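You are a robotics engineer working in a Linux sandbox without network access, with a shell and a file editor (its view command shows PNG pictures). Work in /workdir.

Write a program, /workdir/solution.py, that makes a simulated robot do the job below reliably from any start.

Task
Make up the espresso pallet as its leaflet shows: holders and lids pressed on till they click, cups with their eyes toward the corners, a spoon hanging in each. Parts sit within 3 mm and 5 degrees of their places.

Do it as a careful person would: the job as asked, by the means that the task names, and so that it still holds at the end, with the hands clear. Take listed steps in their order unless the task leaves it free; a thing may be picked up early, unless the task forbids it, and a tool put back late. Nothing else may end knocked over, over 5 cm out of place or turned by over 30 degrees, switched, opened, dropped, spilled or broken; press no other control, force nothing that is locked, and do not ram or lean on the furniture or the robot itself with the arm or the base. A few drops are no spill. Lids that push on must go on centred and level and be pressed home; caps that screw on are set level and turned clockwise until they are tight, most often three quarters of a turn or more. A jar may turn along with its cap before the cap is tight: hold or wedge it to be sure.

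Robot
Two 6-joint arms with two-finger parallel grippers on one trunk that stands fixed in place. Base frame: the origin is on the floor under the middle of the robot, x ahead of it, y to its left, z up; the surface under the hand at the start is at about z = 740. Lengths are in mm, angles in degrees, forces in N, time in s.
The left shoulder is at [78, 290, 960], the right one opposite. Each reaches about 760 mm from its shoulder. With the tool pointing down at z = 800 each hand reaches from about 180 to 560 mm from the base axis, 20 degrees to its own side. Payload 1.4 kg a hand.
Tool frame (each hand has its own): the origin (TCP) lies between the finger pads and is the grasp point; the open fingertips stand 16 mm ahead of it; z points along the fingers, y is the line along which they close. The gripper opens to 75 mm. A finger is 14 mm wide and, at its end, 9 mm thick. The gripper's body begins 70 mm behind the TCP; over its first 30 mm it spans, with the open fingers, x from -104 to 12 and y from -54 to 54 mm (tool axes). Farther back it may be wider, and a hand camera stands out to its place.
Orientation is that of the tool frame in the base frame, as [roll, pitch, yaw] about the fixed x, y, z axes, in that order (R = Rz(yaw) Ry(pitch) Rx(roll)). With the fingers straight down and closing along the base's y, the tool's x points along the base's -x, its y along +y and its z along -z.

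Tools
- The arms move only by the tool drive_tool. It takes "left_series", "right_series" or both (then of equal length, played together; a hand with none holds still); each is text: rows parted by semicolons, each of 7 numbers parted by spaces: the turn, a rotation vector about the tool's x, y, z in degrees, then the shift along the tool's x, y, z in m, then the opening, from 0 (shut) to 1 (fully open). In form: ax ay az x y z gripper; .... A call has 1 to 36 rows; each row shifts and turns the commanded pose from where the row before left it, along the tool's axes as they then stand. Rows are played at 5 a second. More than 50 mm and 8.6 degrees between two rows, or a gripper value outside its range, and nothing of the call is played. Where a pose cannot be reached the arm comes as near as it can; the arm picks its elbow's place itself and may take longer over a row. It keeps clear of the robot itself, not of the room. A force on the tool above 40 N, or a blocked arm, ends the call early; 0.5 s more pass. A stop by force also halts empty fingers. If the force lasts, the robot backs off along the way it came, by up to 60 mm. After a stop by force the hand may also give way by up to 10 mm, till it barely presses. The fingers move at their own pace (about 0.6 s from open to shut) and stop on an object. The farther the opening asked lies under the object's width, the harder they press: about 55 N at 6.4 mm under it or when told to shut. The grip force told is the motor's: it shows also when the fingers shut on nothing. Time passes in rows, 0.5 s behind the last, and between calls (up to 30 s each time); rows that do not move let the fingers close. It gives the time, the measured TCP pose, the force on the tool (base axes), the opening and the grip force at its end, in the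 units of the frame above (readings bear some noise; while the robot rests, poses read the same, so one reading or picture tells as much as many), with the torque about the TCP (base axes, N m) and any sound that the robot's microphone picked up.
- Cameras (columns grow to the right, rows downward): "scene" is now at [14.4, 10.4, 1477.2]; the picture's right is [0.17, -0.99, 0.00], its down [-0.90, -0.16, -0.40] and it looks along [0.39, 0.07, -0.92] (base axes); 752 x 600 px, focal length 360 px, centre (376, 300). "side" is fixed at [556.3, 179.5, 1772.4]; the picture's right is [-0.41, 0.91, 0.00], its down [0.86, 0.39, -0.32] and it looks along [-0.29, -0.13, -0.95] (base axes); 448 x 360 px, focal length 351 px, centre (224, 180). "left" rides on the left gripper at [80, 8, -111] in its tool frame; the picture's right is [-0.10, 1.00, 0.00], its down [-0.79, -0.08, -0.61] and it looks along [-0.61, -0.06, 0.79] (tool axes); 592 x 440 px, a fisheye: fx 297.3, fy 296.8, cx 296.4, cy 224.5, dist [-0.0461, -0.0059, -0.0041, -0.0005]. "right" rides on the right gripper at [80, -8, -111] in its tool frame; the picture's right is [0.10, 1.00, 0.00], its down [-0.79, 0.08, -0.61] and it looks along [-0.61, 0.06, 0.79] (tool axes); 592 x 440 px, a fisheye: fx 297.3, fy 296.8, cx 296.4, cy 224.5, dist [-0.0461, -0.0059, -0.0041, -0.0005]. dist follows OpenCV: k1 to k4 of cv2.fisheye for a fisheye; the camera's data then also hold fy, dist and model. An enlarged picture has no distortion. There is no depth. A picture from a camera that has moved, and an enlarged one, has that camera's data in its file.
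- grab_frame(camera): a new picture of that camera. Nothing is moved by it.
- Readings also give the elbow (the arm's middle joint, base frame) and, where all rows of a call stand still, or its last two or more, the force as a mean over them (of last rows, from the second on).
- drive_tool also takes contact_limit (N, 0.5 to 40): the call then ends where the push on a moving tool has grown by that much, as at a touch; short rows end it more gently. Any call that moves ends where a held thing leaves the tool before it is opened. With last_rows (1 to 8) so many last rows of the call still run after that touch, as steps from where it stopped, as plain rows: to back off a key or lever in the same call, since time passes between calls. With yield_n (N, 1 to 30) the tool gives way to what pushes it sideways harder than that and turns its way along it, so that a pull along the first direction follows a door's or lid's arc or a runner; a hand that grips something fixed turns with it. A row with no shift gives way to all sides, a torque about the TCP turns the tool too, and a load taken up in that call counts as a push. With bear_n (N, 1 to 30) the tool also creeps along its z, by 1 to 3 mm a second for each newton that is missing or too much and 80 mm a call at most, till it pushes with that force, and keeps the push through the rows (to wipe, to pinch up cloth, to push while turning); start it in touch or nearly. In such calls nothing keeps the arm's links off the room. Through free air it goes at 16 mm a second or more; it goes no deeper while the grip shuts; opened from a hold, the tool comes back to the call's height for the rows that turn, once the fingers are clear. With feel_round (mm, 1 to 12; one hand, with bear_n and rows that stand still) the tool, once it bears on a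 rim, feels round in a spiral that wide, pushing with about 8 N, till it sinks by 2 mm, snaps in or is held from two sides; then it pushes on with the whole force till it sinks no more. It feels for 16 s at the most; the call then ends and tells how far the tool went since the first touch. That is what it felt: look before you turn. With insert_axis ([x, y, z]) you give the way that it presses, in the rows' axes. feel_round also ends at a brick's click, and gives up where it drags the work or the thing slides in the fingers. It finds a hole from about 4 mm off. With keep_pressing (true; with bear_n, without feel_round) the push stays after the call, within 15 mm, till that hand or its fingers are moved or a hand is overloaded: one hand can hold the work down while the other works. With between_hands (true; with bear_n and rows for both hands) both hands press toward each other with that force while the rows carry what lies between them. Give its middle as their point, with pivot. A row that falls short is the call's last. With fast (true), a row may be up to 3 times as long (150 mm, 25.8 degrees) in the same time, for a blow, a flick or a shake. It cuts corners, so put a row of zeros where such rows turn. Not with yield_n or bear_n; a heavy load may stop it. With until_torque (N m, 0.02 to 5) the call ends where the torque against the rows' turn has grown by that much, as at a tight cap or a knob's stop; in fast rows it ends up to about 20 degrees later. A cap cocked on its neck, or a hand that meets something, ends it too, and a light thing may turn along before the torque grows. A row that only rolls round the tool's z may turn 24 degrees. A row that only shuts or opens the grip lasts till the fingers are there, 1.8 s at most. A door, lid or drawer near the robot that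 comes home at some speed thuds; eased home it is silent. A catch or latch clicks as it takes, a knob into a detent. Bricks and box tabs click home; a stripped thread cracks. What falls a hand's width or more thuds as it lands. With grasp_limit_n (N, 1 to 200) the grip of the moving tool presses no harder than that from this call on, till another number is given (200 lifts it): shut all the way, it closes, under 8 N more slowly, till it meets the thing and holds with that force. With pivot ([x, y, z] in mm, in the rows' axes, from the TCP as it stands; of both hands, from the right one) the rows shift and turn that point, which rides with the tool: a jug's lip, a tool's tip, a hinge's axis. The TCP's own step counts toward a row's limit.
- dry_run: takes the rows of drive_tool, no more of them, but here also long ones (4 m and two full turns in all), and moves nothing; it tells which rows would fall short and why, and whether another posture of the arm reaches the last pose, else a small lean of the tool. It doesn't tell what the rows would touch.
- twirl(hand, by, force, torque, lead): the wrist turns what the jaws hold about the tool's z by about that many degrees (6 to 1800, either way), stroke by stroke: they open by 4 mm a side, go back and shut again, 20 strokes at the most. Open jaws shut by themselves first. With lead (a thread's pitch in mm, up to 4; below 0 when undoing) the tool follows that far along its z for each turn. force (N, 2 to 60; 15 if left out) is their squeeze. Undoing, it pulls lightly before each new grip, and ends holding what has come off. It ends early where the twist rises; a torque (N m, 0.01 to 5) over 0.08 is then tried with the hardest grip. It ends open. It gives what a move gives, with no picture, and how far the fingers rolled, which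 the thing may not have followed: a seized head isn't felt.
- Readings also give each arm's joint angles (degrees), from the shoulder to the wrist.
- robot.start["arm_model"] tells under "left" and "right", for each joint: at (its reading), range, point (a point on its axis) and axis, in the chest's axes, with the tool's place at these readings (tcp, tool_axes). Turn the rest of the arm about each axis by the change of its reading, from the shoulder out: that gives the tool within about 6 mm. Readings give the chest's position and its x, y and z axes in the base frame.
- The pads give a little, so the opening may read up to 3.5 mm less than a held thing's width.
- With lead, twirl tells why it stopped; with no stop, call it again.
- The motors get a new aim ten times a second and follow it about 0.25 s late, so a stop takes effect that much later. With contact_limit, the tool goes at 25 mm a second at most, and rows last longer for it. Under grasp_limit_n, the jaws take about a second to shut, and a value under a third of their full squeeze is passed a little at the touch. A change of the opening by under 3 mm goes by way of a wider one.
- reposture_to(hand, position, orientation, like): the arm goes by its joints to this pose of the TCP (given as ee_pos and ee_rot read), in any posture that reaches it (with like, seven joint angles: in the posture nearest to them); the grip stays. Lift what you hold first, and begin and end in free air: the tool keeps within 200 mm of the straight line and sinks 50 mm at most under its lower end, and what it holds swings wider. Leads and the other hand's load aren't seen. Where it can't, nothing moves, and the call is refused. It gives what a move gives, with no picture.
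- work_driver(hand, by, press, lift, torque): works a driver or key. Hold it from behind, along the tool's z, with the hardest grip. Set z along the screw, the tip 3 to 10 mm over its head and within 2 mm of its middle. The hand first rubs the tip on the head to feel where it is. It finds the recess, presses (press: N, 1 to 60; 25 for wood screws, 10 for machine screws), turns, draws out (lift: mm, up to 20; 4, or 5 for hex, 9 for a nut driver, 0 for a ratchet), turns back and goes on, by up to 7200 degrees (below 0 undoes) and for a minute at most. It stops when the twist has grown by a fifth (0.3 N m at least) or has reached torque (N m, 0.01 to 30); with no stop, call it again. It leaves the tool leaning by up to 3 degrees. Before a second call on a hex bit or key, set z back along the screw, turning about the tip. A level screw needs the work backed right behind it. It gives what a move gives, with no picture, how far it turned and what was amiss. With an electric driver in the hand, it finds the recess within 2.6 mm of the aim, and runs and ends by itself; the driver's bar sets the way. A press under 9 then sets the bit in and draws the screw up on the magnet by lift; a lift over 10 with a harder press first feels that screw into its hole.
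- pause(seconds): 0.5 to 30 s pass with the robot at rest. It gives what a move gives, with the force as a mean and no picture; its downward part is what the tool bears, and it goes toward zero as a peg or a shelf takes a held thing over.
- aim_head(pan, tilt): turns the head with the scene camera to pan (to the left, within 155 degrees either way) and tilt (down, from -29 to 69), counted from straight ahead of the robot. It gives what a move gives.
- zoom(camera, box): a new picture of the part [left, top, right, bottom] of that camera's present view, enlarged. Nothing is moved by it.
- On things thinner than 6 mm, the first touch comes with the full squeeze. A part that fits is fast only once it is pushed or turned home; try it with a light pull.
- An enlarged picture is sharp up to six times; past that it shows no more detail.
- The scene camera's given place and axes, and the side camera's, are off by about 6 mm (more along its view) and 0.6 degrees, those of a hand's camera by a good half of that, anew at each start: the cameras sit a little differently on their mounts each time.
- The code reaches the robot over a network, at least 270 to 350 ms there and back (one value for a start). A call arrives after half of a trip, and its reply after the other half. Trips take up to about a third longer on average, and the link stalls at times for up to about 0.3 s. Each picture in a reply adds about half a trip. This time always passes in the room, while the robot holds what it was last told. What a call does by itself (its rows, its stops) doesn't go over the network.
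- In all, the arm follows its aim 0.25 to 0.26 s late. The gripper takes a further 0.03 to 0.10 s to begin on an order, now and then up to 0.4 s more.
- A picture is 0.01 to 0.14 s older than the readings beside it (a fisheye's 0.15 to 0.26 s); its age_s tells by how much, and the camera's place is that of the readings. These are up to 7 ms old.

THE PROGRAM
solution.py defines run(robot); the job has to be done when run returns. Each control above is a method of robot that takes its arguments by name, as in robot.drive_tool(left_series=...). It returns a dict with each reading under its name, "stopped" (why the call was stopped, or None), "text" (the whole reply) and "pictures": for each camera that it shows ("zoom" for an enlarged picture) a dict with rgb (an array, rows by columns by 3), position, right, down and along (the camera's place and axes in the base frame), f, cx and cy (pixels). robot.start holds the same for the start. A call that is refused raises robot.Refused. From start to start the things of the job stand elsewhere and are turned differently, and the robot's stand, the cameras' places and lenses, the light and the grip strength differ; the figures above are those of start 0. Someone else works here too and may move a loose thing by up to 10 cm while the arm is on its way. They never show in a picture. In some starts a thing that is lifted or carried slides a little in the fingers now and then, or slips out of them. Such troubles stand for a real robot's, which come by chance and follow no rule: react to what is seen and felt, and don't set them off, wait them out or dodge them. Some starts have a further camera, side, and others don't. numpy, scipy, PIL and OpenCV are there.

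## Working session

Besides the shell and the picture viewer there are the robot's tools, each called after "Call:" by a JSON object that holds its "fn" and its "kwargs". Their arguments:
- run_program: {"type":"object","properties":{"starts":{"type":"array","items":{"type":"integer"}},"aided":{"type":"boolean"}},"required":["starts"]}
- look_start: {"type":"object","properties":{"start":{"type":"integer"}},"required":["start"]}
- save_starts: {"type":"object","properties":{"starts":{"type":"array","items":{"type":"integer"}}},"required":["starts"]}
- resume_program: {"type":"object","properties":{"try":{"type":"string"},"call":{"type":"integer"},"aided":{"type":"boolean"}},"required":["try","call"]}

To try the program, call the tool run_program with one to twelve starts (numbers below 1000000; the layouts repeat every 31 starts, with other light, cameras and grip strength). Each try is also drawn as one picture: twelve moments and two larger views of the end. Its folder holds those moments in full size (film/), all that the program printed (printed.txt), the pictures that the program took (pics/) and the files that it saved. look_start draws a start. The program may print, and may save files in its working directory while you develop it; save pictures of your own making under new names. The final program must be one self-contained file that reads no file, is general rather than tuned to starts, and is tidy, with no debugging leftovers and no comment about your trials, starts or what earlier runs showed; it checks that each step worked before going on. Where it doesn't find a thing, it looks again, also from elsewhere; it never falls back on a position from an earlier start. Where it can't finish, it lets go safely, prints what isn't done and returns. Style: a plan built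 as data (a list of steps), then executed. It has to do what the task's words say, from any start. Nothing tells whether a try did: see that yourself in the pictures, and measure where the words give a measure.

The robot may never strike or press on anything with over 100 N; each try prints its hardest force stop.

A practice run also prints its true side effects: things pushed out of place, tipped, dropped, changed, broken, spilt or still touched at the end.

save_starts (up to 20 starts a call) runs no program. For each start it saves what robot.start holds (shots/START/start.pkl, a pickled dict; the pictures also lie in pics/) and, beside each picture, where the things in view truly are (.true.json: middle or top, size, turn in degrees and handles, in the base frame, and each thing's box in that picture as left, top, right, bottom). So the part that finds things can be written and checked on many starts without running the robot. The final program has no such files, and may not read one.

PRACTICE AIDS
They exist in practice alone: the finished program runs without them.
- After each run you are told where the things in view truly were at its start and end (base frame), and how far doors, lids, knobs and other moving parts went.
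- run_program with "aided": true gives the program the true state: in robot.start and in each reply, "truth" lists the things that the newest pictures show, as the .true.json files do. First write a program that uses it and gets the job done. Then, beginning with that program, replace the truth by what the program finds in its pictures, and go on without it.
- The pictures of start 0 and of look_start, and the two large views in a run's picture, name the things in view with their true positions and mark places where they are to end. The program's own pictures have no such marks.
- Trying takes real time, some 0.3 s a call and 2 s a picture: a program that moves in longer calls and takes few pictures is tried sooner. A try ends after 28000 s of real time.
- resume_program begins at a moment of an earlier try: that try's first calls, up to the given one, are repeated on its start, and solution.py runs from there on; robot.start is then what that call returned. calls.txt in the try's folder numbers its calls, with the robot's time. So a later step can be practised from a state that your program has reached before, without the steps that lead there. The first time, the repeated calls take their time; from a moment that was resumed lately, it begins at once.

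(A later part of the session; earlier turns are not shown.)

```bash
cd /workdir; cat src/h_work.py
```

```text
# ---------------------------------------------------------------- seeing from close by

class Eyes:
    """Finds parts, standing or held, with a hand's camera."""

    def __init__(self, bench):
        self.bench = bench

    def take_bearings(self, arm, picture):
        """Finds where the camera is among the things, and so how far the arm's readings are off."""
        eye = picture.pose[:3, 3]
        near = [part for part in self.bench.parts if part.kind in (PLATE, HOLDER, CUP, LID)
                and norm(part.middle - eye) < 420]
        if not near:
            return
        frame = shift(*picture.on_level(picture.centre - [0, 120], TABLE))
        model = [piece for part in near for piece in moved(part.kind.body, inv(frame) @ part.pose)]
        hiders = arm.hiders() + self.bench.board
        fit = best_shift(picture, model, turns_of(frame, (0, -3, 3, -6, 6)),
                         48 if len(arm.views) < 2 else 24, hiders)
        for reach in (14, 6):
            fit = picture.fit(model, fit.pose, (15, 15, 15, 4, 4, 4), hiders, reach)
        if fit.score > 0.5 and fit.matched > 100:
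            arm.calibrate(frame @ inv(fit.pose) @ picture.pose)

    def sight(self, arm, part, reach, focus=None, afresh=False):
        """Finds a part anew, and before it what it stands on. Returns whether it was seen.

        With `afresh` it is not taken for granted that the part sits as it should.
        """
        kind, focus = part.kind, part.middle if focus is None else focus
        if part.base is None:
            size, tilt = (80, 1.5) if kind in (PLATE, RACK) else (kind.radius + reach + 4, 0.7)
            turns = turns_of(SAME, (0, -3.5, 3.5) if kind is RACK and reach > 10 else (0,))
            part.lost = not self.refit(arm, part, arm.look(focus, size), shift(*focus), reach,
                                       (5, 5, 5, tilt, tilt, 2), afresh, turns)
            if part.lost:
                raise Trouble(f'the {kind.name} is not where it was')
            return True
        self.sight(arm, part.base, reach, focus)
        if kind is SPOON:
            return self.sight_spoon(arm, part, afresh)
        give = 2.0 if afresh else 0.2
        return self.refit(arm, part, arm.look(part.middle, kind.radius + 8), shift(*part.middle), 4,
                          (2, 2, give, give, give, 2), afresh)

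    def sight_spoon(self, arm, part, afresh):
        """Finds how a spoon leans in its slot. Returns whether it was seen."""
        picture, mouth, before = arm.look(part.middle, SPOON.radius + 8), shift(z=-HANG), part.offset
        hiders = arm.hiders() + self.bench.obstacles(part)
        if len(picture.outline(SPOON.body, part.pose, hiders)[0]) < 45:
            return not afresh
        if not afresh and self.refit(arm, part, picture, part.pose @ mouth, 1, (0.4, 0.7, 0.6, 0.7, 0.3, 1), False):
            return True
        part.offset = part.seat
        if self.refit(arm, part, picture, part.pose @ mouth, 3, (0.7, 0.7, 0.5, 2, 2, 4), True,
                      leans(np.arange(-7.5, 8, 2.5), range(-9, 10, 3))) \
                and picture.fit(placed([BOWL]), part.pose, [0.1] * 6, hiders, 1.5).score > 0.52:
            return True
        part.offset = before
        return False

    def refit(self, arm, part, picture, frame, reach, doubt, afresh, variants=(SAME,)):
        """Fits the part, with all that it carries, to the picture. Returns whether it is there."""
        kind, bench = part.kind, self.bench
        hiders = arm.hiders() + bench.obstacles(*bench.group_of(part))
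        doubt = (*doubt[:5], 0.01) if kind.marks else doubt
        fit = locate(picture, bench.model_of(part, 'body'), part.pose, frame, reach, doubt, hiders, variants)
        if not fit.confirms(part.pose):
            return False
        pose = self.turned(picture, part, fit.pose, arm.hiders() + bench.obstacles(part), afresh)
        part.pose = picture.fit(bench.model_of(part, 'whole'), pose, np.minimum(doubt, 2), hiders, 1.5,
                                frame).pose
        return True

    @staticmethod
    def turned(picture, part, pose, hiders, afresh):
        """The pose, turned as the part's marks show, if they do."""
        for span in (12, part.kind.period / 2)[:1 + afresh] if part.kind.marks else ():
            found = fit_turn(picture, part.kind, pose, span, hiders)
            part.marks_seen = found is not None
            if part.marks_seen:
                return found
        return pose

    def stays(self, arm, part, focus):
        """Whether the part still stands where it did."""
        hiders = arm.hiders() + self.bench.obstacles(*self.bench.group_of(part))
        return self.bench.shows(arm.look(focus, 80), part, self.bench.model_of(part, 'body'), hiders)

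    def strays(self, arm, part):
        """How far across the view the part has gone from where it was seen."""
        picture = arm.look(part.middle, part.kind.radius + 14)
        hiders = arm.hiders() + self.bench.obstacles(part, part.base)
        view = unit(part.middle - picture.pose[:3, 3])
        fit = locate(picture, part.kind.body, part.pose, shift(*part.middle), 10, (3, 3, 3, 1, 1, 0.01), hiders)
        return norm(np.cross(view, (fit.pose - part.pose)[:3, 3])) if fit.score > 0.5 else np.inf

    def sight_load(self, arm, give=0.3, lifted=True):
        """Finds how the part lies in the fingers; `give` is how far off that may be, if it has not slid.

        Returns whether it was seen.
        """
        part, kind = arm.load, arm.load.kind
        if not arm.holds():
            raise Trouble(f'the {kind.name} has left the fingers')
        picture = arm.look(part.middle, kind.radius + 12)
        hiders = arm.hiders() + self.bench.obstacles(part)
        frame = standing(*apply(arm.pose, [0, 0, 10]), arm.heading)
        doubt = give * np.array([1, 0.5, 1, 0.4, 1, 0.01])
        fit = picture.fit(kind.body, part.pose, doubt, hiders, 2.5, frame)
        for search in [self.rolled] * (kind is SPOON) + [self.slid] * lifted:
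            other = search(picture, kind, fit.pose, frame, hiders) if fit.score < 0.93 else fit
            if other.score > max(fit.score + 0.07, 0.58) and other.matched > max(fit.matched, 30):
                fit, doubt = other, (1, 0.5, 1, 2, 2, 0.01)
        if fit.score < 0.45 or fit.matched < 20:
            return False
        pose = self.turned(picture, part, fit.pose, hiders, kind is not CUP)
        part.pose = picture.fit(kind.whole, pose, np.minimum(doubt, 2), hiders, 1.5, frame).pose
        return True

    @staticmethod
    def rolled(picture, kind, pose, frame, hiders):
        """The best fit of a spoon that the closing fingers have rolled over toward one of them."""
        return locate(picture, kind.body, pose, frame, 1, (1, 0.5, 1, 1.5, 1, 0.01), hiders,
                      leans((0,), range(-14, 15, 2)))

    @staticmethod
    def slid(picture, kind, pose, frame, hiders):
        """The best fit of a held part that has slid along the pads and swung between them."""
        def merit(fit):
            change = to_twist(inv(frame) @ fit.pose @ inv(pose) @ frame)
            return fit.score - norm(change[:3]) / 80 - norm(change[3:]) / 300

        swings = [frame @ swing @ inv(frame) @ pose for swing in leans(range(-24, 25, 4))]
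        starts = [best_shift(picture, kind.body, [swung], 9, hiders, frame[:3, [0, 2, 1]].T, 0.08) for swung in swings]
        starts = sorted(starts, key=merit)[-4:] + [Fit(swung) for swung in swings[5:8]]
        return max((picture.fit(kind.body, start.pose, (1.5, 0.7, 1.5, 2, 3, 0.01), hiders, 2.5, frame)
                    for start in starts), key=merit)


# ---------------------------------------------------------------- picking up and setting down

CLEAR = {HOLDER: 9.0, CUP: 24.0, LID: 15.0, SPOON: 60.0}        # just over its seat's highest point
NUDGES = (0, 0, 1.2, -1.2, 2.2)     # outward from a slot's middle, try by try
FLANKING = (5.5, 18.5)              # the opening that just leaves a spoon's top free
TOUCH = 7.0                         # N
PRESSES = (6, 9, 12, 15, 18, 22, 26)


class Hands:
    """Moves the arms, and the parts with them."""

    def __init__(self, robot, bench):
        self.bench, self.eyes = bench, Eyes(bench)
        self.arms = [Arm(robot, name) for name in SIDES]
        self.planner = Planner(bench, self.arms)
        self.ends = []              # where the part last picked was, and was to go: (base, offset)
        self.surveyed = set()       # the parts that were checked since a hand last touched any

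    def park(self, arm):
        aside = hand_pose((260, 470 * arm.side, 1000), 20 * arm.side)
        if apart(arm.pose, aside) > 40:
            arm.follow(self.planner.way(arm, aside))

    def travel(self, arm, goal):
        for other in self.arms:
            if other is not arm:
                self.park(other)
        arm.follow(self.planner.way(arm, goal))

    def limbs(self):
        return [piece for arm in self.arms for piece in arm.limbs()]

    def calibrate(self, arm):
        """Looks at the bench from several sides to learn how far the arm's readings are off."""
        bench = self.bench
        middle = bench.plate.pose[:3, 3]
        own = np.mean([part.middle for part in bench.parts if part.kind in (HOLDER, CUP, LID)
                       and (part.middle[1] - middle[1]) * arm.side > 0] or [middle], 0)
        shifts = []
        for point, swing, pitch, height in ((middle, 0, 5, 930), (middle, 70, 5, 900), (own, 60, 10, 920),
                                            (own, 0, 30, 930), (own, -65, 0, 900), (middle, -70, -5, 900)):
            heading = bearing(point - arm.shoulder) + swing
            point = np.r_[np.clip(point[0], 320, 460), point[1], height]
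            view = self.planner.overlook(arm, point, heading, pitch)
            if view is None:
                continue
            self.travel(arm, view)
            picture = arm.look()
            found, score = arm.find_fingers(picture)
            if score > 0.5:
                shifts.append(found)
                arm.mount_shift = np.median(shifts, 0)
            picture.pose = arm.pose @ arm.mount(arm.errors)
            self.eyes.take_bearings(arm, picture)
        if len(arm.views) < 3:
            raise Trouble(f'the {arm.name} camera does not show the bench as it should')

    def reach_round(self, arm, part, opening, target):
        """Brings the open hand round the part by sight; `target` tells where the tool is to be."""
        arm.opening = opening
        self.surveyed.clear()
        self.travel(arm, raised(target(), HOVER))
        for reach, height, within in ((12, 12, 2), (4, 0, 1.3)):
            if not self.eyes.sight(arm, part, reach) and height:
                raise Trouble(f'the {part.kind.name} is not to be seen')
            tool = target()
            arm.settle(raised(tool, arm.pose[2, 3] - tool[2, 3]), 2.5, tries=1)
            arm.settle(raised(tool, height), within)

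    def take_hold(self, move):
        """Grips the part. Returns how it lies in the hand."""
        arm, part, kind = move.arm, move.part, move.part.kind
        self.reach_round(arm, part, opening_for(kind), lambda: move.tools()[0])
        for _ in range(3 * (kind is SPOON)):
            if not self.eyes.sight(arm, part, 3) or abs((inv(arm.pose) @ part.pose)[1, 3]) < 0.7:
                break
            arm.step_to(move.tools()[0])
        arm.grip(kind.force)
        if not -5 < arm.width - kind.width < 3:
            raise Trouble(f'the fingers missed the {kind.name}')
        offset = inv(arm.pose) @ part.pose
        return shift(y=-offset[1, 3]) @ offset

    def pick(self, move):
        arm, part, kind, base = move.arm, move.part, move.part.kind, move.part.base
        offset = self.take_hold(move)
        self.ends = [(base, part.seat if base else part.offset), (move.base, move.offset)]
        start = base.pose @ part.seat if kind is SPOON else part.pose
        part.base, part.offset, part.handled, arm.load = arm, offset, True, part
        if kind is SPOON:
            self.eyes.sight_load(arm, 1, lifted=False)
        tool = start @ inv(part.offset) if kind is SPOON else arm.pose
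        arm.go([arm.aim_for(raised(tool, height)) for height in (3, LIFTS[kind])], 11, 4)
        if base and not self.eyes.stays(arm, base, start[:3, 3]):
            arm.drive([arm.aim_for(tool)], 5, contact_limit=20)
            self.let_go(arm, start, base)
            raise Trouble(f'the {kind.name} does not come out of the {base.kind.name}')
        self.eyes.sight_load(arm, 1 if kind is SPOON else 3)

    def straighten(self, move, axis):
        """Flanks a hanging spoon's top with the fingers, and eases it over till it no longer leans along that axis."""
        arm, part = move.arm, move.part
        self.reach_round(arm, part, ASTRIDE[axis], lambda: move.tools()[1])
        arm.grip(4, FLANKING[axis])
        for _ in range(8):
            lean = lean_of(part, move.goal)[axis] if self.eyes.sight_spoon(arm, part, True) else 0
            if abs(lean) < 1.4:
                break
            arm.drive([shift(*move.goal[:3, axis] * np.clip(-0.35 * lean, -1, 1)) @ arm.aim], 0.5)
        arm.open(ASTRIDE[axis])
        arm.lift(HOVER)

    def shove(self, move, motion):
        """Grips a part that is fast on another, and takes both through a small level motion."""
        arm, handle = move.arm, move.part
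        offset = self.take_hold(move)
        end, arm.heard, handle.base.handled = motion @ handle.pose @ inv(offset), '', True
        arm.drive([arm.aim_for(end)], 3, 1.5)
        arm.settle(end, 1 if handle.kind is LID else 4)
        handle.base.pose = motion @ handle.base.pose
        handle.fast = 'pop' not in arm.heard
        arm.relax()
        arm.open(loose_opening(handle.kind))
        arm.lift(HOVER)

    def line_up(self, move, nudge):
        """Brings the held part just over its place, by sight."""
        arm, part, kind = move.arm, move.part, move.part.kind
        foot = shift(z=-SPOON_TIP) if kind is SPOON else SAME
        for look in range(4):
            if not self.eyes.sight(arm, move.base, 4 if look else 14, move.goal[:3, 3]) and not look:
                raise Trouble(f'the {move.base.kind.name} is not as it was')
            if not self.eyes.sight_load(arm):
                raise Trouble(f'the {kind.name} does not lie in the fingers as it should')
            self.check_room(move)
            over = shift(*move.base.pose[:3, 0] * nudge) @ move.goal @ shift(z=CLEAR[kind])
            miss = to_twist(inv(over @ foot) @ part.pose @ foot)
            tool = over @ inv(part.offset)
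            if miss[2] > 3:
                arm.settle(raised(tool, miss[2]), 2.5, tries=1)
            arm.step_to(raised(tool, 2 * (miss[2] > 8)))
            if arm.push > 2 * TOUCH:
                arm.lift(20)
                raise Trouble(f'the {kind.name} meets something over its place')
            if norm(miss[:2]) < 1.6 and abs(miss[2]) < 4.5 and norm(miss[3:]) < 1.3:
                return

    def check_room(self, move):
        """Makes sure that the hand can still go down with the part, as that now lies in it."""
        arm, part = move.arm, move.part
        tool = raised(move.goal, move.drop) @ inv(part.offset)
        points = apply(tool, hand_skin(loose_opening(part.kind)))
        if arm.room(tool) < 0.5 or gaps(points, nearby(self.bench.obstacles(part), tool)).min() < -1.5:
            raise Trouble(f'the hand has no room with the {part.kind.name} lying so in it')

    def lower(self, move, end, step=2.0):
        """Lowers the part step by step till it bears, snaps or is `end` over its place. Returns its height.

        Only the upward force counts, as that along a stretched arm is mostly the joints' friction.
        A soft wrist gives way before the force shows, so a hand that lags bears too.
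        """
        arm, part = move.arm, move.part
        for _ in range(30):
            height = part.pose[2, 3] - move.goal[2, 3]
            if not arm.holds():
                raise Trouble(f'the {part.kind.name} has left the fingers')
            if 'snap' in arm.heard or height < end + 0.7 or arm.push > TOUCH or arm.lag > 5:
                break
            arm.drive([shift(*move.goal[:3, 2] * -min(step, height - end)) @ arm.aim], 4)
        if arm.push > TOUCH / 2 or arm.lag > 5:
            arm.relax()
        return height

    def touch_down(self, move, depth):
        """Goes down in one run, to `depth` under the part's place at the most, till something is felt."""
        arm = move.arm
        arm.drive([raised(arm.aim, move.goal[2, 3] - depth - move.part.pose[2, 3])], 3, contact_limit=TOUCH)

    @staticmethod
    def press(move):
        """Presses the part home, harder and harder till it snaps."""
        arm, tool = move.arm, move.goal @ inv(move.part.offset)
        for force in PRESSES:
            if 'snap' in arm.heard or 'pop' in arm.heard or apart(arm.pose, tool) > 4.5:
                break
            arm.bear(raised(tool, arm.pose[2, 3] - tool[2, 3]), force)
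        arm.relax()

    def thread(self, move):
        """Feels a spoon's tip into its slot, looks whether it went in, and lowers it on.

        A tip that misses the slot tips the light cup long before a force shows, so the lid is watched.
        """
        arm, part = move.arm, move.part
        lids = [other for other in self.bench.group_of(move.base) if other.kind is LID]

        def sinks(depth):
            end = SPOON_TIP - HANG - depth
            return self.lower(move, end, 1.7) < end + 2.5 and all(self.eyes.strays(arm, lid) < 3 for lid in lids)

        if not all(sinks(depth) for depth in (0.8, 2.5, 4.5, 7.5)):
            return False
        for aside in (1, -1, 0) if move.drop < DROPS[-1] else ():
            if all(sinks(depth) for depth in (10, 12.5, 15, 18)):
                arm.step_to(raised(move.goal, move.drop) @ inv(part.offset))
                break
            arm.step_to(move.goal @ shift(0, aside, SPOON_TIP - HANG - 7) @ inv(part.offset))
        return True

    def seat(self, move):
        """Takes the part down into its place. Returns whether it went home."""
        arm, kind = move.arm, move.part.kind
        arm.heard = ''
        if kind is SPOON:
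            return self.thread(move)
        self.touch_down(move, 0 if kind is CUP else 1)
        if kind is CUP:
            return self.lower(move, 1) < 5
        if self.lower(move, 0) < 6:
            self.press(move)
        return 'snap' in arm.heard

    def set_down(self, move):
        arm, part, kind = move.arm, move.part, move.part.kind
        self.travel(arm, raised(move.goal, LIFTS[kind]) @ inv(part.offset))
        if move.base is None:
            self.eyes.sight_load(arm)
            arm.settle(raised(move.goal, 20) @ inv(part.offset), 2)
            arm.heard = ''
            self.touch_down(move, 15)
            self.lower(move, -15)
            return self.let_go(arm, levelled(part.pose, TABLE), None)
        for nudge in NUDGES if kind is SPOON else (0, 0, 0):
            self.line_up(move, nudge)
            if self.seat(move):
                self.let_go(arm, move.goal, move.base)
                part.seat, part.fast = move.offset, arm.heard.rfind('snap') > arm.heard.rfind('pop')
                return None
            arm.lift(move.goal[2, 3] + CLEAR[kind] + 3 - part.pose[2, 3])
        raise Trouble(f'the {kind.name} does not go home')

    def let_go(self, arm, pose, base):
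        part, arm.load = arm.load, None
        arm.open(loose_opening(part.kind))
        part.rest(pose, base)
        arm.lift(HOVER)

    def put_away(self, arm):
        """Tries to set the held part down properly: where it came from, or at another free place."""
        part, solids = arm.load, self.bench.obstacles(arm.load)
        moves = (self.planner.best_move(part, [(0, arm, inv(part.offset))], *place, solids)
                 for place in self.ends[:1] + self.planner.rests(part))
        for move in itertools.islice(filter(None, moves), 3):
            try:
                self.set_down(move)
            except Trouble:
                arm.wait()
            if not arm.holds():
                return

    def lay_down(self, arm):
        """Leaves whatever the hand holds on a free place of the table, however it lies in the fingers."""
        part = arm.load
        lowest = apply(arm.pose, np.r_[hand_skin(arm.width), apply(part.offset, part.kind.skin)])[:, 2].min()
        tools = [standing(*spot, yaw) @ shift(*-part.middle[:2], -lowest) @ arm.pose
                 for spot in self.planner.clearings(part) for yaw in range(0, 360, 30)]
        self.travel(arm, raised(min(tools, key=lambda tool: self.planner.strain(arm, tool, 30), default=arm.pose), 30))
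        arm.drive([raised(arm.aim, -50)], 3, contact_limit=TOUCH)
        self.let_go(arm, levelled(part.pose, TABLE), None)
        part.lost = True

    def empty(self, arm):
        """Gets the hand free and clear, whatever it was about."""
        arm.wait()
        part = arm.load
        if arm.holds():
            self.put_away(arm)
        if arm.holds():
            self.lay_down(arm)
        elif arm.load:
            arm.load = None
            part.rest(levelled(part.pose, TABLE), None)
            part.lost = True
        if arm.opening == 0:
            arm.open(min(FULL_OPENING, arm.width + 10))
        self.park(arm)
```

```bash
cd /workdir; cat src/g_plan.py; cat src/c_parts.py
```

```text
# ---------------------------------------------------------------- grasps and ways

HOVER = 36.0                        # the hand looks from this far over a grasp
PITCHES = (0, 8, -8, 16, -16, 24, -24, 31, 38, 45, 49, 53)
LOOKOUT = shift(x=-15, z=-115)      # the tool, from the middle of a thing that it looks over
LIFTS = {HOLDER: 30.0, CUP: 42.0, LID: 32.0, SPOON: 82.0}       # to come clear of a seat
DROPS = (8, 15, 22, 29, 46)         # a spoon is let go this far over its seat
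ASTRIDE = (15.0, 27.0)              # the opening round a spoon's top: across its flat, across its edges
SAFE = 20.0                         # kept from all things on the way


def tips_at(height, heading, pitch):
    """The tool with the lower corner of its fingertips on the z axis, at that height."""
    return hand_pose((0, 0, height), heading, pitch) @ shift(-1 - 8 * math.sin(math.radians(pitch)), 0, -TIP)


@functools.cache
def grasps_of(kind):
    """The tool's poses in a part's frame that hold it between the fingertips: (cost, pose)."""
    grasps = []
    for heading, pitch in itertools.product(range(0, 360, 180 if kind is SPOON else 15), PITCHES):
        cost, tool = abs(pitch - 4) / 14, hand_pose((0, 0, 0), heading, pitch)
        if kind is SPOON:
            grasps += [(cost + aside ** 2 / 2, tool @ shift(aside, 0, -TIP - kind.tips)) for aside in (0, -2, 2)]
        elif {CUP: abs(wrap(heading, 180)) <= 45, HOLDER: abs(wrap(heading, 90)) != 30}.get(kind, True):
            grasps.append((cost + 3 * (kind is CUP and abs(wrap(heading)) < 90), tips_at(kind.tips, heading, pitch)))
    return grasps


def lean_of(spoon, upright):
    """How far a spoon's top leans toward the x and the y of that pose."""
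    return np.degrees(np.arcsin(spoon.pose[:3, 2] @ upright[:3, :2]))


def opening_for(kind):
    return min(FULL_OPENING, kind.width + (9 if kind is SPOON else 18))


def loose_opening(kind):
    return kind.width + (6 if kind is SPOON else 10)


def nearby(solids, pose):
    return [(solid, at) for solid, at in solids
            if norm(apply(at, solid.middle)[:2] - pose[:2, 3]) < solid.radius + 260]


@dataclass
class Move:
    """One arm takes a part with this grasp, and sets it at `offset` on `base`."""
    arm: Arm
    part: Part
    grasp: np.ndarray               # the tool in the part's frame
    base: Part
    offset: np.ndarray
    drop: float = 0.0               # how far over its seat it is let go
    cost: float = 0.0

    @property
    def goal(self):
        return self.offset if self.base is None else self.base.pose @ self.offset

    def tools(self):
        """Where the tool is to take the part, and where it is to leave it."""
        return self.part.pose @ self.grasp, raised(self.goal, self.drop) @ self.grasp


def cheapest(moves):
    return min((move for move in moves if move.cost < np.inf), key=lambda move: move.cost, default=None)


class Planner:
    """Chooses arms, grasps and ways that keep clear of the bench's things."""

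    def __init__(self, bench, arms):
        self.bench, self.arms = bench, arms
        self.shunned = []           # (arm, tool pose, cost) where something did not work

    def strain(self, arm, tool, lift):
        """How awkward it is to hold the tool there and to lift it; inf where it cannot."""
        room = arm.room(tool)
        if room > 4:
            room = min(room, arm.room(raised(tool, lift)) + 2)
        body = arm.body_room(tool) if room > 4 else -np.inf
        if body < -8:
            return np.inf
        return 20 / room + max(0, 20 - body) / 8 + sum(
            cost for other, pose, cost in self.shunned if other is arm and norm(to_twist(inv(pose) @ tool)) < 12)

    @staticmethod
    def blindness(kind, base, tool):
        """How ill the hand's camera shows a seat from there: at a slant, or from behind the lid."""
        pitch = math.degrees(math.asin(-tool[2, 0]))
        if base is None:
            return 0
        if kind is not SPOON:
            return max(0, pitch - 31) / 3
        if base.kind is CUP and tool[:3, 1] @ base.pose[:3, 1] > 0:
            return 1 + max(0, pitch) ** 2 / 60
        return 0

    def squeeze(self, kind, tool, opening, solids):
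        """How tight it is for the hand there; inf where it would touch something."""
        skin = hand_skin(opening)
        if kind is SPOON:
            skin = np.r_[skin, hand_skin(kind.width)[:2 * len(FINGER_SKIN)]]
        else:
            skin[:, 2] = np.minimum(skin[:, 2], TIP - 5)
        points, near = apply(tool, skin), skin[:, 2] > -25
        gap = np.minimum(gaps(points, solids, 20.0), points[:, 2] - TABLE)
        least = min(gap[near].min() + (1.7 if kind is SPOON else 0), gap[~near].min() - 5)
        return 8 / least if least > 2.5 else np.inf

    def grasps(self, kind, start, solids, base=None):
        """The ways to take a part that stands at `start` on that base: (cost, arm, grasp), best first."""
        found = []
        solids = nearby(solids, start) + moved(kind.bulk[1:] if kind is CUP else [], start)
        for arm, (cost, grasp) in itertools.product(self.arms, grasps_of(kind)):
            cost += self.strain(arm, levelled(start, start[2, 3]) @ grasp, max(HOVER, LIFTS[kind]))
            if cost < np.inf and arm.room(start @ grasp) > 2:
                cost += 2 * self.blindness(kind, base, start @ grasp)
                found.append((cost + self.squeeze(kind, start @ grasp, opening_for(kind), solids), arm, grasp))
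        return sorted((item for item in found if item[0] < np.inf), key=lambda item: item[0])

    def best_move(self, part, grasps, base, offset, solids, limit=np.inf):
        """The best move of a part to a place with one of the grasps, or None."""
        kind, best = part.kind, None
        goal = offset if base is None else base.pose @ offset
        solids = nearby(solids, goal)
        for (first, arm, grasp), angle in itertools.product(grasps, range(0, 360, kind.period)):
            if first + 1 >= limit:
                break
            seated = goal @ turn(2, angle) @ grasp
            for drop in DROPS if kind is SPOON else (0,):
                tool = raised(seated, drop)
                cost = first + self.blindness(kind, base, tool) + max(0, drop - DROPS[0]) / 7
                if cost + 1 < limit:
                    cost += self.strain(arm, tool, LIFTS[kind] - drop)
                if cost + 1 < limit:
                    cost += self.squeeze(kind, tool, loose_opening(kind), solids)
                    if cost < limit:
                        limit, best = cost, Move(arm, part, grasp, base, offset @ turn(2, angle), drop, cost)
        return best

    def best_straddle(self, spoon, axis):
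        """The best pose astride a hanging spoon's top, the fingers closing along that axis, as a move."""
        goal, solids, moves = spoon.base.pose @ HUNG, nearby(self.bench.obstacles(spoon), spoon.pose), []
        for arm, heading, pitch in itertools.product(self.arms, (180,) if axis else (90, -90), PITCHES[:-2]):
            grasp = tips_at(8.5, heading, pitch)
            cost = abs(pitch - 12) / 14 + self.strain(arm, goal @ grasp, HOVER)
            if cost < np.inf:
                cost += self.squeeze(SPOON, goal @ grasp, ASTRIDE[axis], solids)
            moves.append(Move(arm, spoon, grasp, spoon.base, HUNG, 0, cost))
        return cheapest(moves)

    def best_shove(self, handles, motion):
        """The best move that takes one of the handles through a small level motion, or None."""
        moves = [Move(arm, handle, grasp, None, motion @ handle.pose, 0,
                      cost + self.strain(arm, motion @ handle.pose @ grasp, HOVER)) for handle in handles
                 for cost, arm, grasp in self.grasps(handle.kind, handle.pose, self.bench.obstacles(handle))]
        return cheapest(moves)

    def plate_shift(self):
        """The shift that the plate needs for its cups' eyes to be clear of the robot's board, or None."""
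        bench, plate = self.bench, self.bench.plate
        lack = BOARD_EDGE[0] + 50 - min((plate.pose @ corner @ EYE)[0, 3] for corner in CORNERS)
        others = [part for part in bench.parts if part.root is not plate]
        shifts = (turn(2, swing) @ shift(x=length) @ turn(2, -swing)
                  for length in np.arange(min(lack, 42), 12, -5) for swing in (0, 20, -20))
        return next((motion for motion in shifts if bench.room_for(PLATE, motion @ plate.pose, others) > 8), None)

    def clearings(self, part):
        """Free places on the table, within easy reach."""
        bench = self.bench
        spots = grid(700, 25) + [0, 0, TABLE]
        spots = spots[(spots @ bench.table[:, :3].T + bench.table[:, 3]).max(1) < 0]
        room = gaps(spots + [0, 0, 12], bench.obstacles(part), 85.0)
        reach = np.hypot(spots[:, 0] - SHOULDER[0], abs(spots[:, 1]) - SHOULDER[1])
        awkward = abs(reach - 370) / 4 + abs(spots[:, 1]) / 20 - room
        chosen = []
        for i in np.argsort(awkward):
            if room[i] > part.kind.radius + 14 and spots[i, 0] > 260 and len(chosen) < 6 \
                    and all(norm(spots[i] - other) > 60 for other in chosen):
                chosen.append(spots[i])
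        return chosen

    def rests(self, part):
        """Places where the part may be set down on its way: (base, offset)."""
        if part.kind is SPOON:
            slots = [(cup, HUNG) for cup in self.bench.all_of(CUP)]
            slots = [(rack, slot) for rack in self.bench.all_of(RACK) for slot in RACK_SLOTS] + slots
            return [(base, slot) for base, slot in slots
                    if all(apart(base.pose @ slot, spoon.pose) > 15 for spoon in self.bench.all_of(SPOON))]
        return [(None, standing(*spot, yaw)) for spot in self.clearings(part)
                for yaw in np.arange(0, part.kind.period, 30)]

    def hardship(self, spoons, cup, solids):
        """How hard it would be to hang the spoons straight in that cup, all told."""
        moves = [self.best_move(spoon, self.grasps(SPOON, spoon.pose, solids), cup, HUNG, solids)
                 for spoon in spoons]
        return sum(move.cost if move else 100 for move in moves)

    def next_move(self, parts, base, offset):
        """The move that brings one of the parts to the place, or else nearer to it."""
        best, least, grasps = None, np.inf, {}
        for part in parts:
            solids = self.bench.obstacles(part)
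            grasps[part] = self.grasps(part.kind, part.pose, solids, part.base)
            best = self.best_move(part, grasps[part], base, offset, solids, least) or best
            least = best.cost if best else least
        if least < 11 or (best and apart(best.part.pose, best.goal) < 15):
            return best
        part = min(parts, key=lambda p: grasps[p][0][0] if grasps[p] else np.inf)
        solids = self.bench.obstacles(part)
        for rest in self.rests(part):
            move = self.best_move(part, grasps[part], *rest, solids, least - 6)
            onward = move and self.best_move(part, self.grasps(part.kind, move.goal, solids, move.base),
                                             base, offset, solids, least - move.cost - 3)
            if onward:
                best, least = move, move.cost + onward.cost + 3
            if least < 13:
                break
        return best

    def lookouts(self, arms, part, heading=None):
        """Poses high over the part, best first and each from another side: (arm, pose).

        They show a cup's eye; a spoon is seen aslant from outside, which shows its lean both ways.
        """
        cup = next((p for p in (part, part.base) if p and p.kind is CUP), None)
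        hung = any(member.kind is SPOON for member in self.bench.group_of(part))
        solids, skin = nearby(self.bench.obstacles(), part.pose), hand_skin(FULL_OPENING)
        views, taken = [], []
        for arm, swing, pitch, lean in itertools.product(arms, range(-180, 180, 15), (-10, 0, 12, 25, 40, 55),
                                                         (0, 18, 36)):
            facing = swing + (arm.heading if heading is None else heading)
            tool = hand_pose(part.middle, facing, pitch) @ LOOKOUT
            tool = raised(tool, max(0, TABLE + 125 - tool[2, 3]))
            outward = standing(*apply(tool, CAMERA_AT), bearing(part.middle - arm.shoulder))
            tool = outward @ turn(1, -lean) @ inv(outward) @ tool
            cost = abs(swing) / 70 + abs(pitch - 25 * hung) / 15 + lean / 12 + min(apart(arm.pose, tool), 300) / 100
            if cup:
                behind = math.cos(math.radians(facing - yaw_of(cup.pose)))
                cost += max(14 * (behind + 0.6), -3 * (behind + 0.6)) if hung \
                    else max(0, behind - 0.2) * (4 + pitch / 6)
            if not lean or arm.would_see(tool, part.middle):
                views.append((cost + self.strain(arm, tool, 0), facing, arm, tool))
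        for cost, facing, arm, tool in sorted(views, key=lambda view: view[0]):
            if cost < np.inf and all(abs(wrap(facing - other)) > 40 for other in taken) \
                    and gaps(apply(tool, skin), solids).min() > 12:
                taken.append(facing)
                yield arm, tool

    def overlook(self, arm, point, heading, pitch=0.0):
        """A pose well over all things that the arm can reach, as near as may be to the one asked for."""
        solids, skin = self.bench.obstacles(), hand_skin(FULL_OPENING)
        for lean, swing in sorted(itertools.product((0, -10, 10, 20, 30), (0, -25, 25, -50, 50)), key=norm):
            tool = standing(*point[:2], TABLE, heading + swing) @ turn(1, -lean) \
                @ hand_pose((0, 0, point[2] - TABLE), 0, pitch)
            if self.strain(arm, tool, 0) < np.inf and gaps(apply(tool, skin), solids, 50.0).min() > 40:
                return tool
        return None

    def way(self, arm, goal):
        """Poses that lead up, across and down to the goal."""
        start, load = arm.pose, arm.load
        skin = hand_skin(max(arm.opening, arm.width))
        if load:
            skin = np.vstack([skin, apply(load.offset, load.kind.skin)])
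        solids = self.bench.obstacles(load)

        def gap(pose):
            points = apply(pose, skin)
            return min(gaps(points, solids).min(), points[:, 2].min() - TABLE, arm.body_room(pose) + 5)

        ways = []
        for height in min(start[2, 3], goal[2, 3]) + np.array([0, 25, 50, 80, 110, 150, 190]):
            for inward in (0, 1):
                tops = [raised(pose, max(0, height - pose[2, 3])) for pose in (start, goal)]
                across = arm.swing(*tops)
                if inward:
                    middle = hand_pose((330, np.mean([top[1, 3] for top in tops]), height), -20 * arm.side)
                    across = arm.swing(tops[0], middle) + arm.swing(middle, tops[1])
                least = min(gap(pose) for pose in across)
                up = [between(start, across[0], share) for share in (0.3, 0.6, 1)]
                down = [between(across[-1], goal, share) for share in (0.4, 0.7, 1)]
                for end, poses in ((start, up), (goal, down)):
                    tightest = min(gap(pose) for pose in poses)
                    if tightest < min(gap(end), SAFE) - 4:
                        least = min(least, tightest)
                ways.append((least, up + across + across[-1:] + down))
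                if least >= SAFE:
                    return ways[-1][1]
        least, poses = max(ways, key=lambda item: item[0])
        if least < 4:
            raise Trouble(f'no clear way for the {arm.name} arm')
        return poses


# ---------------------------------------------------------------- the parts' shapes
# A part's frame lies in the middle of its underside, x toward its eye or tab. A spoon's
# lies in the middle of its bowl, x across the bowl's flat. The plate's lies on its top.

TABLE = 740.0
PLATE_TOP = TABLE + 27.0
STUD = 43.0                         # from the plate's middle lines
HOLDER_FLOOR = 5.0
LID_SEAT = 67.5                     # a lid's lower edge over the cup's foot
EYE = shift(37.1, 0, 64.1)          # the mouth of the slot, in the cup's frame
HANG = 13.3                         # a hanging bowl's middle over the slot's mouth
SPOON_TIP = 66.9                    # under the bowl's middle
RACK_SLOTS = [shift(0, y, 62.0 + HANG) for y in (-57, -19, 19, 57)]
HUNG = EYE @ shift(z=HANG)          # a spoon, in the cup's frame
SIGNS = list(itertools.product((1, -1), repeat=2))
CORNERS = [standing(i * STUD, j * STUD, 0, bearing([i, j])) for i, j in SIGNS]     # x toward the corner

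HOLDER_RING = placed([Solid(lathe([(28, 0), (28, 11.4)]), 'green', 'holder')])
HOLDER_LINES = placed([Solid(lathe([(22.55, 11.7)]), 'any', 'holder', flat=True),
                       Solid(lathe([(5.4, HOLDER_FLOOR - 0.4)]), 'any', 'holder', 1, flat=True)])
PRONG = Solid(np.r_[box((22.6, 28), (-2.85, 2.85), (11.3,)), box((22.2,), (-2.85, 2.85), (19.8,)),
                    box((24.6, 26.7), (-2.85, 2.85), (24.7,))], 'green', 'holder', 1.5)
PRONGS = [(PRONG, turn(2, 90 * k)) for k in range(4)]

CUP_BODY = placed([
    Solid(lathe([(19.9, 2), (24.05, 51.9)]), 'blue'),
    Solid(lathe([(24.8, 51.9), (25.8, 64.1)]), 'any', step=3),
    Solid(lathe([(24.85, 64.1), (26, 77.7), (25.7, 78)]), 'any', step=3),
    Solid(lathe([(24.25, 78.1)]), 'dark', flat=True)])
EYE_PLAN = np.r_[box((26.5, 41.3), (-7.9, 7.9), (0,)), box((42.3,), (-6.9, 6.9), (0,))]
CUP_EYE = placed([
    Solid(np.r_[box((22,), (-7.9, 7.9), (51.9, 64.1)), EYE_PLAN + [0, 0, 51.9], EYE_PLAN + [0, 0, 64.1]],
          'any', step=1.2),
    Solid(EYE_PLAN + [0, 0, 64.15], 'any', step=1.2, flat=True),
    Solid(box((34.75, 39.45), (-4.4, 4.4), (64.2,)), 'dark', step=0.8, flat=True)])

LID_BODY = placed([Solid(lathe([(29.45, 0), (29.5, 11), (27.8, 12.9)]), 'blue', 'lid'),
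                   Solid(lathe([(26, 11), (26, 14.7)]), 'blue', 'lid')])
LID_TAB = placed([Solid(np.vstack([lathe([(r, 15.9)], x, y * side, 16) for side in (1, -1)
                                   for r, x, y in ((2.4, -1.55, 2.6), (4.6, 16.35, 0.4))]),
                        'pale', step=0.8, flat=True)])

BOWL = Solid(np.vstack([lathe([(math.cos(a), math.sin(a))], count=16)
                        for a in np.linspace(-1.45, 1.45, 19)]) * [2.5, 9.8, 15.1],
             'any', 'spoon', 1.2)
SHANK, SHANK_END = (
    Solid(np.vstack([box((-0.8, 0.8), (-w, w), (z,)) for w, z in profile]), 'any', 'spoon', step)
    for step, profile in ((1.2, ((1.7, -14), (3.1, -50), (3.2, -57), (2.75, -62.4), (1.3, -66))),
                          (0.3, ((1.9, -64), (0.9, -SPOON_TIP)))))

RACK_FRAME = placed([
    Solid(box((-10.3, 10.3), (-76, 76), (50.2, 62)), 'any', step=5),
    Solid(box((-17.9, 17.9), (-81.9, 81.9), (0, 5.5)), 'any', step=5),
    Solid(box((-31.6, 31.6), (-69.8, 69.8), (-0.5, 4.2)), 'dark', step=5),
    *(Solid(box((-11.6, 11.6), (76.2 * s, 81.9 * s), (5.5, 62)), 'any', step=5) for s in (1, -1))])

PLATE_SHEET = placed([Solid(box((-84.6, 84.6), (-84.6, 84.6), (-0.5, 0)), 'any', step=4)])
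STUD_HEAD = Solid(lathe([(5, 0), (5, 3), (3.8, 4)], count=24), 'any', step=1.5)
SCREW_HEAD = Solid(lathe([(3.2, 0), (3, 1.6)], count=16), 'any', step=2)
PLATE_HEADS = [(head, shift(i * at, j * at)) for i, j in SIGNS
               for head, at in ((STUD_HEAD, STUD), (SCREW_HEAD, 72))]


LEAFLET_SHEET = [(Solid(box((0, 2), (-214, 214), (0, 304)), 'light', step=10), turn(1, 30))]
LEAFLET_STAND = placed([Solid(np.r_[box((-8, 170), (-222, 222), (0,)),
                                    box((146, 170), (-222, 222), (268,))])])
BOARD_EDGE = np.array([150.0, 860.0])                       # x and z; the board carries the arms
BOARD = placed([Solid(box((-80, BOARD_EDGE[0] + 6), (-450, 450), (790, BOARD_EDGE[1])))])


@dataclass(eq=False)
class Kind:
    """What parts of one sort have in common."""
    name: str
    body: list                      # the pieces that show where it is
    marks: list                     # the pieces that show how it is turned
    bulk: list                      # plain shapes round it, to keep clear of
    period: float                   # the turn after which it looks the same
    middle: float                   # the height of its middle
    radius: float                   # of a ball round that middle
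    count: int = 4
    foot: float = TABLE             # the height of its frame when it stands on the table
    width: float = 0.0              # across the grip
    tips: float = 0.0               # how far down the fingertips go to grip it
    force: float = 200.0            # the most that the grip may press with, in N
    rough: list = None              # the pieces to search the bench for, if not the body
    lines: list = ()                # more of its edges, for the last touch to a fit

    def __post_init__(self):
        self.rough = self.rough or self.body
        self.whole = self.body + self.marks + list(self.lines)
        self.marks_alone = silent(self.body) + self.marks
        self.skin = np.vstack([apply(at, solid.points[::1 + len(solid.points) // 70])
                               for solid, at in self.bulk])


HOLDER = Kind('holder', HOLDER_RING, PRONGS, placed([Solid(lathe([(28.5, 0), (28.5, 25)], count=20))]),
              period=90, middle=10, radius=33, width=56, tips=3.7, lines=HOLDER_LINES)
CUP = Kind('cup', CUP_BODY, CUP_EYE,
           placed([Solid(lathe([(20, 0), (26, 60), (26, 78)], count=20)), CUP_EYE[0][0]]),
           period=360, middle=45, radius=50, width=51, tips=57)
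LID = Kind('lid', LID_BODY, LID_TAB,
           placed([Solid(lathe([(29.6, 0), (29.6, 11), (26, 14.8), (21, 16)], count=24))]),
           period=360, middle=8, radius=31, width=59, tips=4)
SPOON = Kind('spoon', placed([BOWL, SHANK, SHANK_END]), [], placed([BOWL, SHANK]), period=180, middle=-26,
             radius=43, width=19, tips=-9, force=12, rough=placed([Solid(BOWL.points, 'dark', step=4)]))
RACK = Kind('rack', RACK_FRAME, [], RACK_FRAME, period=180, middle=45, radius=95, count=1,
            rough=RACK_FRAME[:3])
PLATE = Kind('plate', PLATE_SHEET + PLATE_HEADS, [],
             placed([Solid(box(*[np.linspace(-85, 85, 5)] * 2, (-27, -2)))]) + PLATE_HEADS[::2],
             period=90, middle=0, radius=120, count=1, foot=PLATE_TOP, rough=PLATE_SHEET)
LEAFLET = Kind('leaflet', LEAFLET_SHEET, [], LEAFLET_STAND, period=360, middle=130, radius=300, count=1)


class Part:
    """A thing on the bench. It moves with its `base`, a part or an arm, if it has one."""

    def __init__(self, kind, offset=SAME, base=None):
        self.kind, self.offset, self.base = kind, offset, base
        self.seat = offset              # where it was meant to sit on its base
        self.lost = base is None        # its place is not known
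        self.fast = False               # it has snapped on its base
        self.handled = False            # a hand has moved it
        self.marks_seen = False         # its last sighting showed how it is turned
        self.wanted = False             # it is where it belongs

    def rest(self, pose, base):
        self.base, self.lost = base, False
        self.offset = pose if base is None else inv(base.pose) @ pose

    @property
    def pose(self):
        return self.offset if self.base is None else self.base.pose @ self.offset

    @pose.setter
    def pose(self, pose):
        self.rest(pose, self.base)

    @property
    def root(self):
        return self.base.root if isinstance(self.base, Part) else self

    @property
    def middle(self):
        return apply(self.pose, [0, 0, self.kind.middle])


def moved(model, pose):
    return [(solid, pose @ at) for solid, at in model]


def bulk_of(parts):
    return [piece for part in parts for piece in moved(part.kind.bulk, part.pose)]


def gaps(points, solids, enough=30.0):
    """How far each point is from the nearest of the solids, up to `enough`."""
    least = np.full(len(points), enough)
    middles, radii = balls_round(solids)
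    nears = cdist(middles, points) < radii[:, None] + enough
    for i in np.flatnonzero(nears.any(1)):
        (solid, at), near = solids[i], nears[i]
        least[near] = np.minimum(least[near], solid.distance((points[near] - at[:3, 3]) @ at[:3, :3]))
    return least
```

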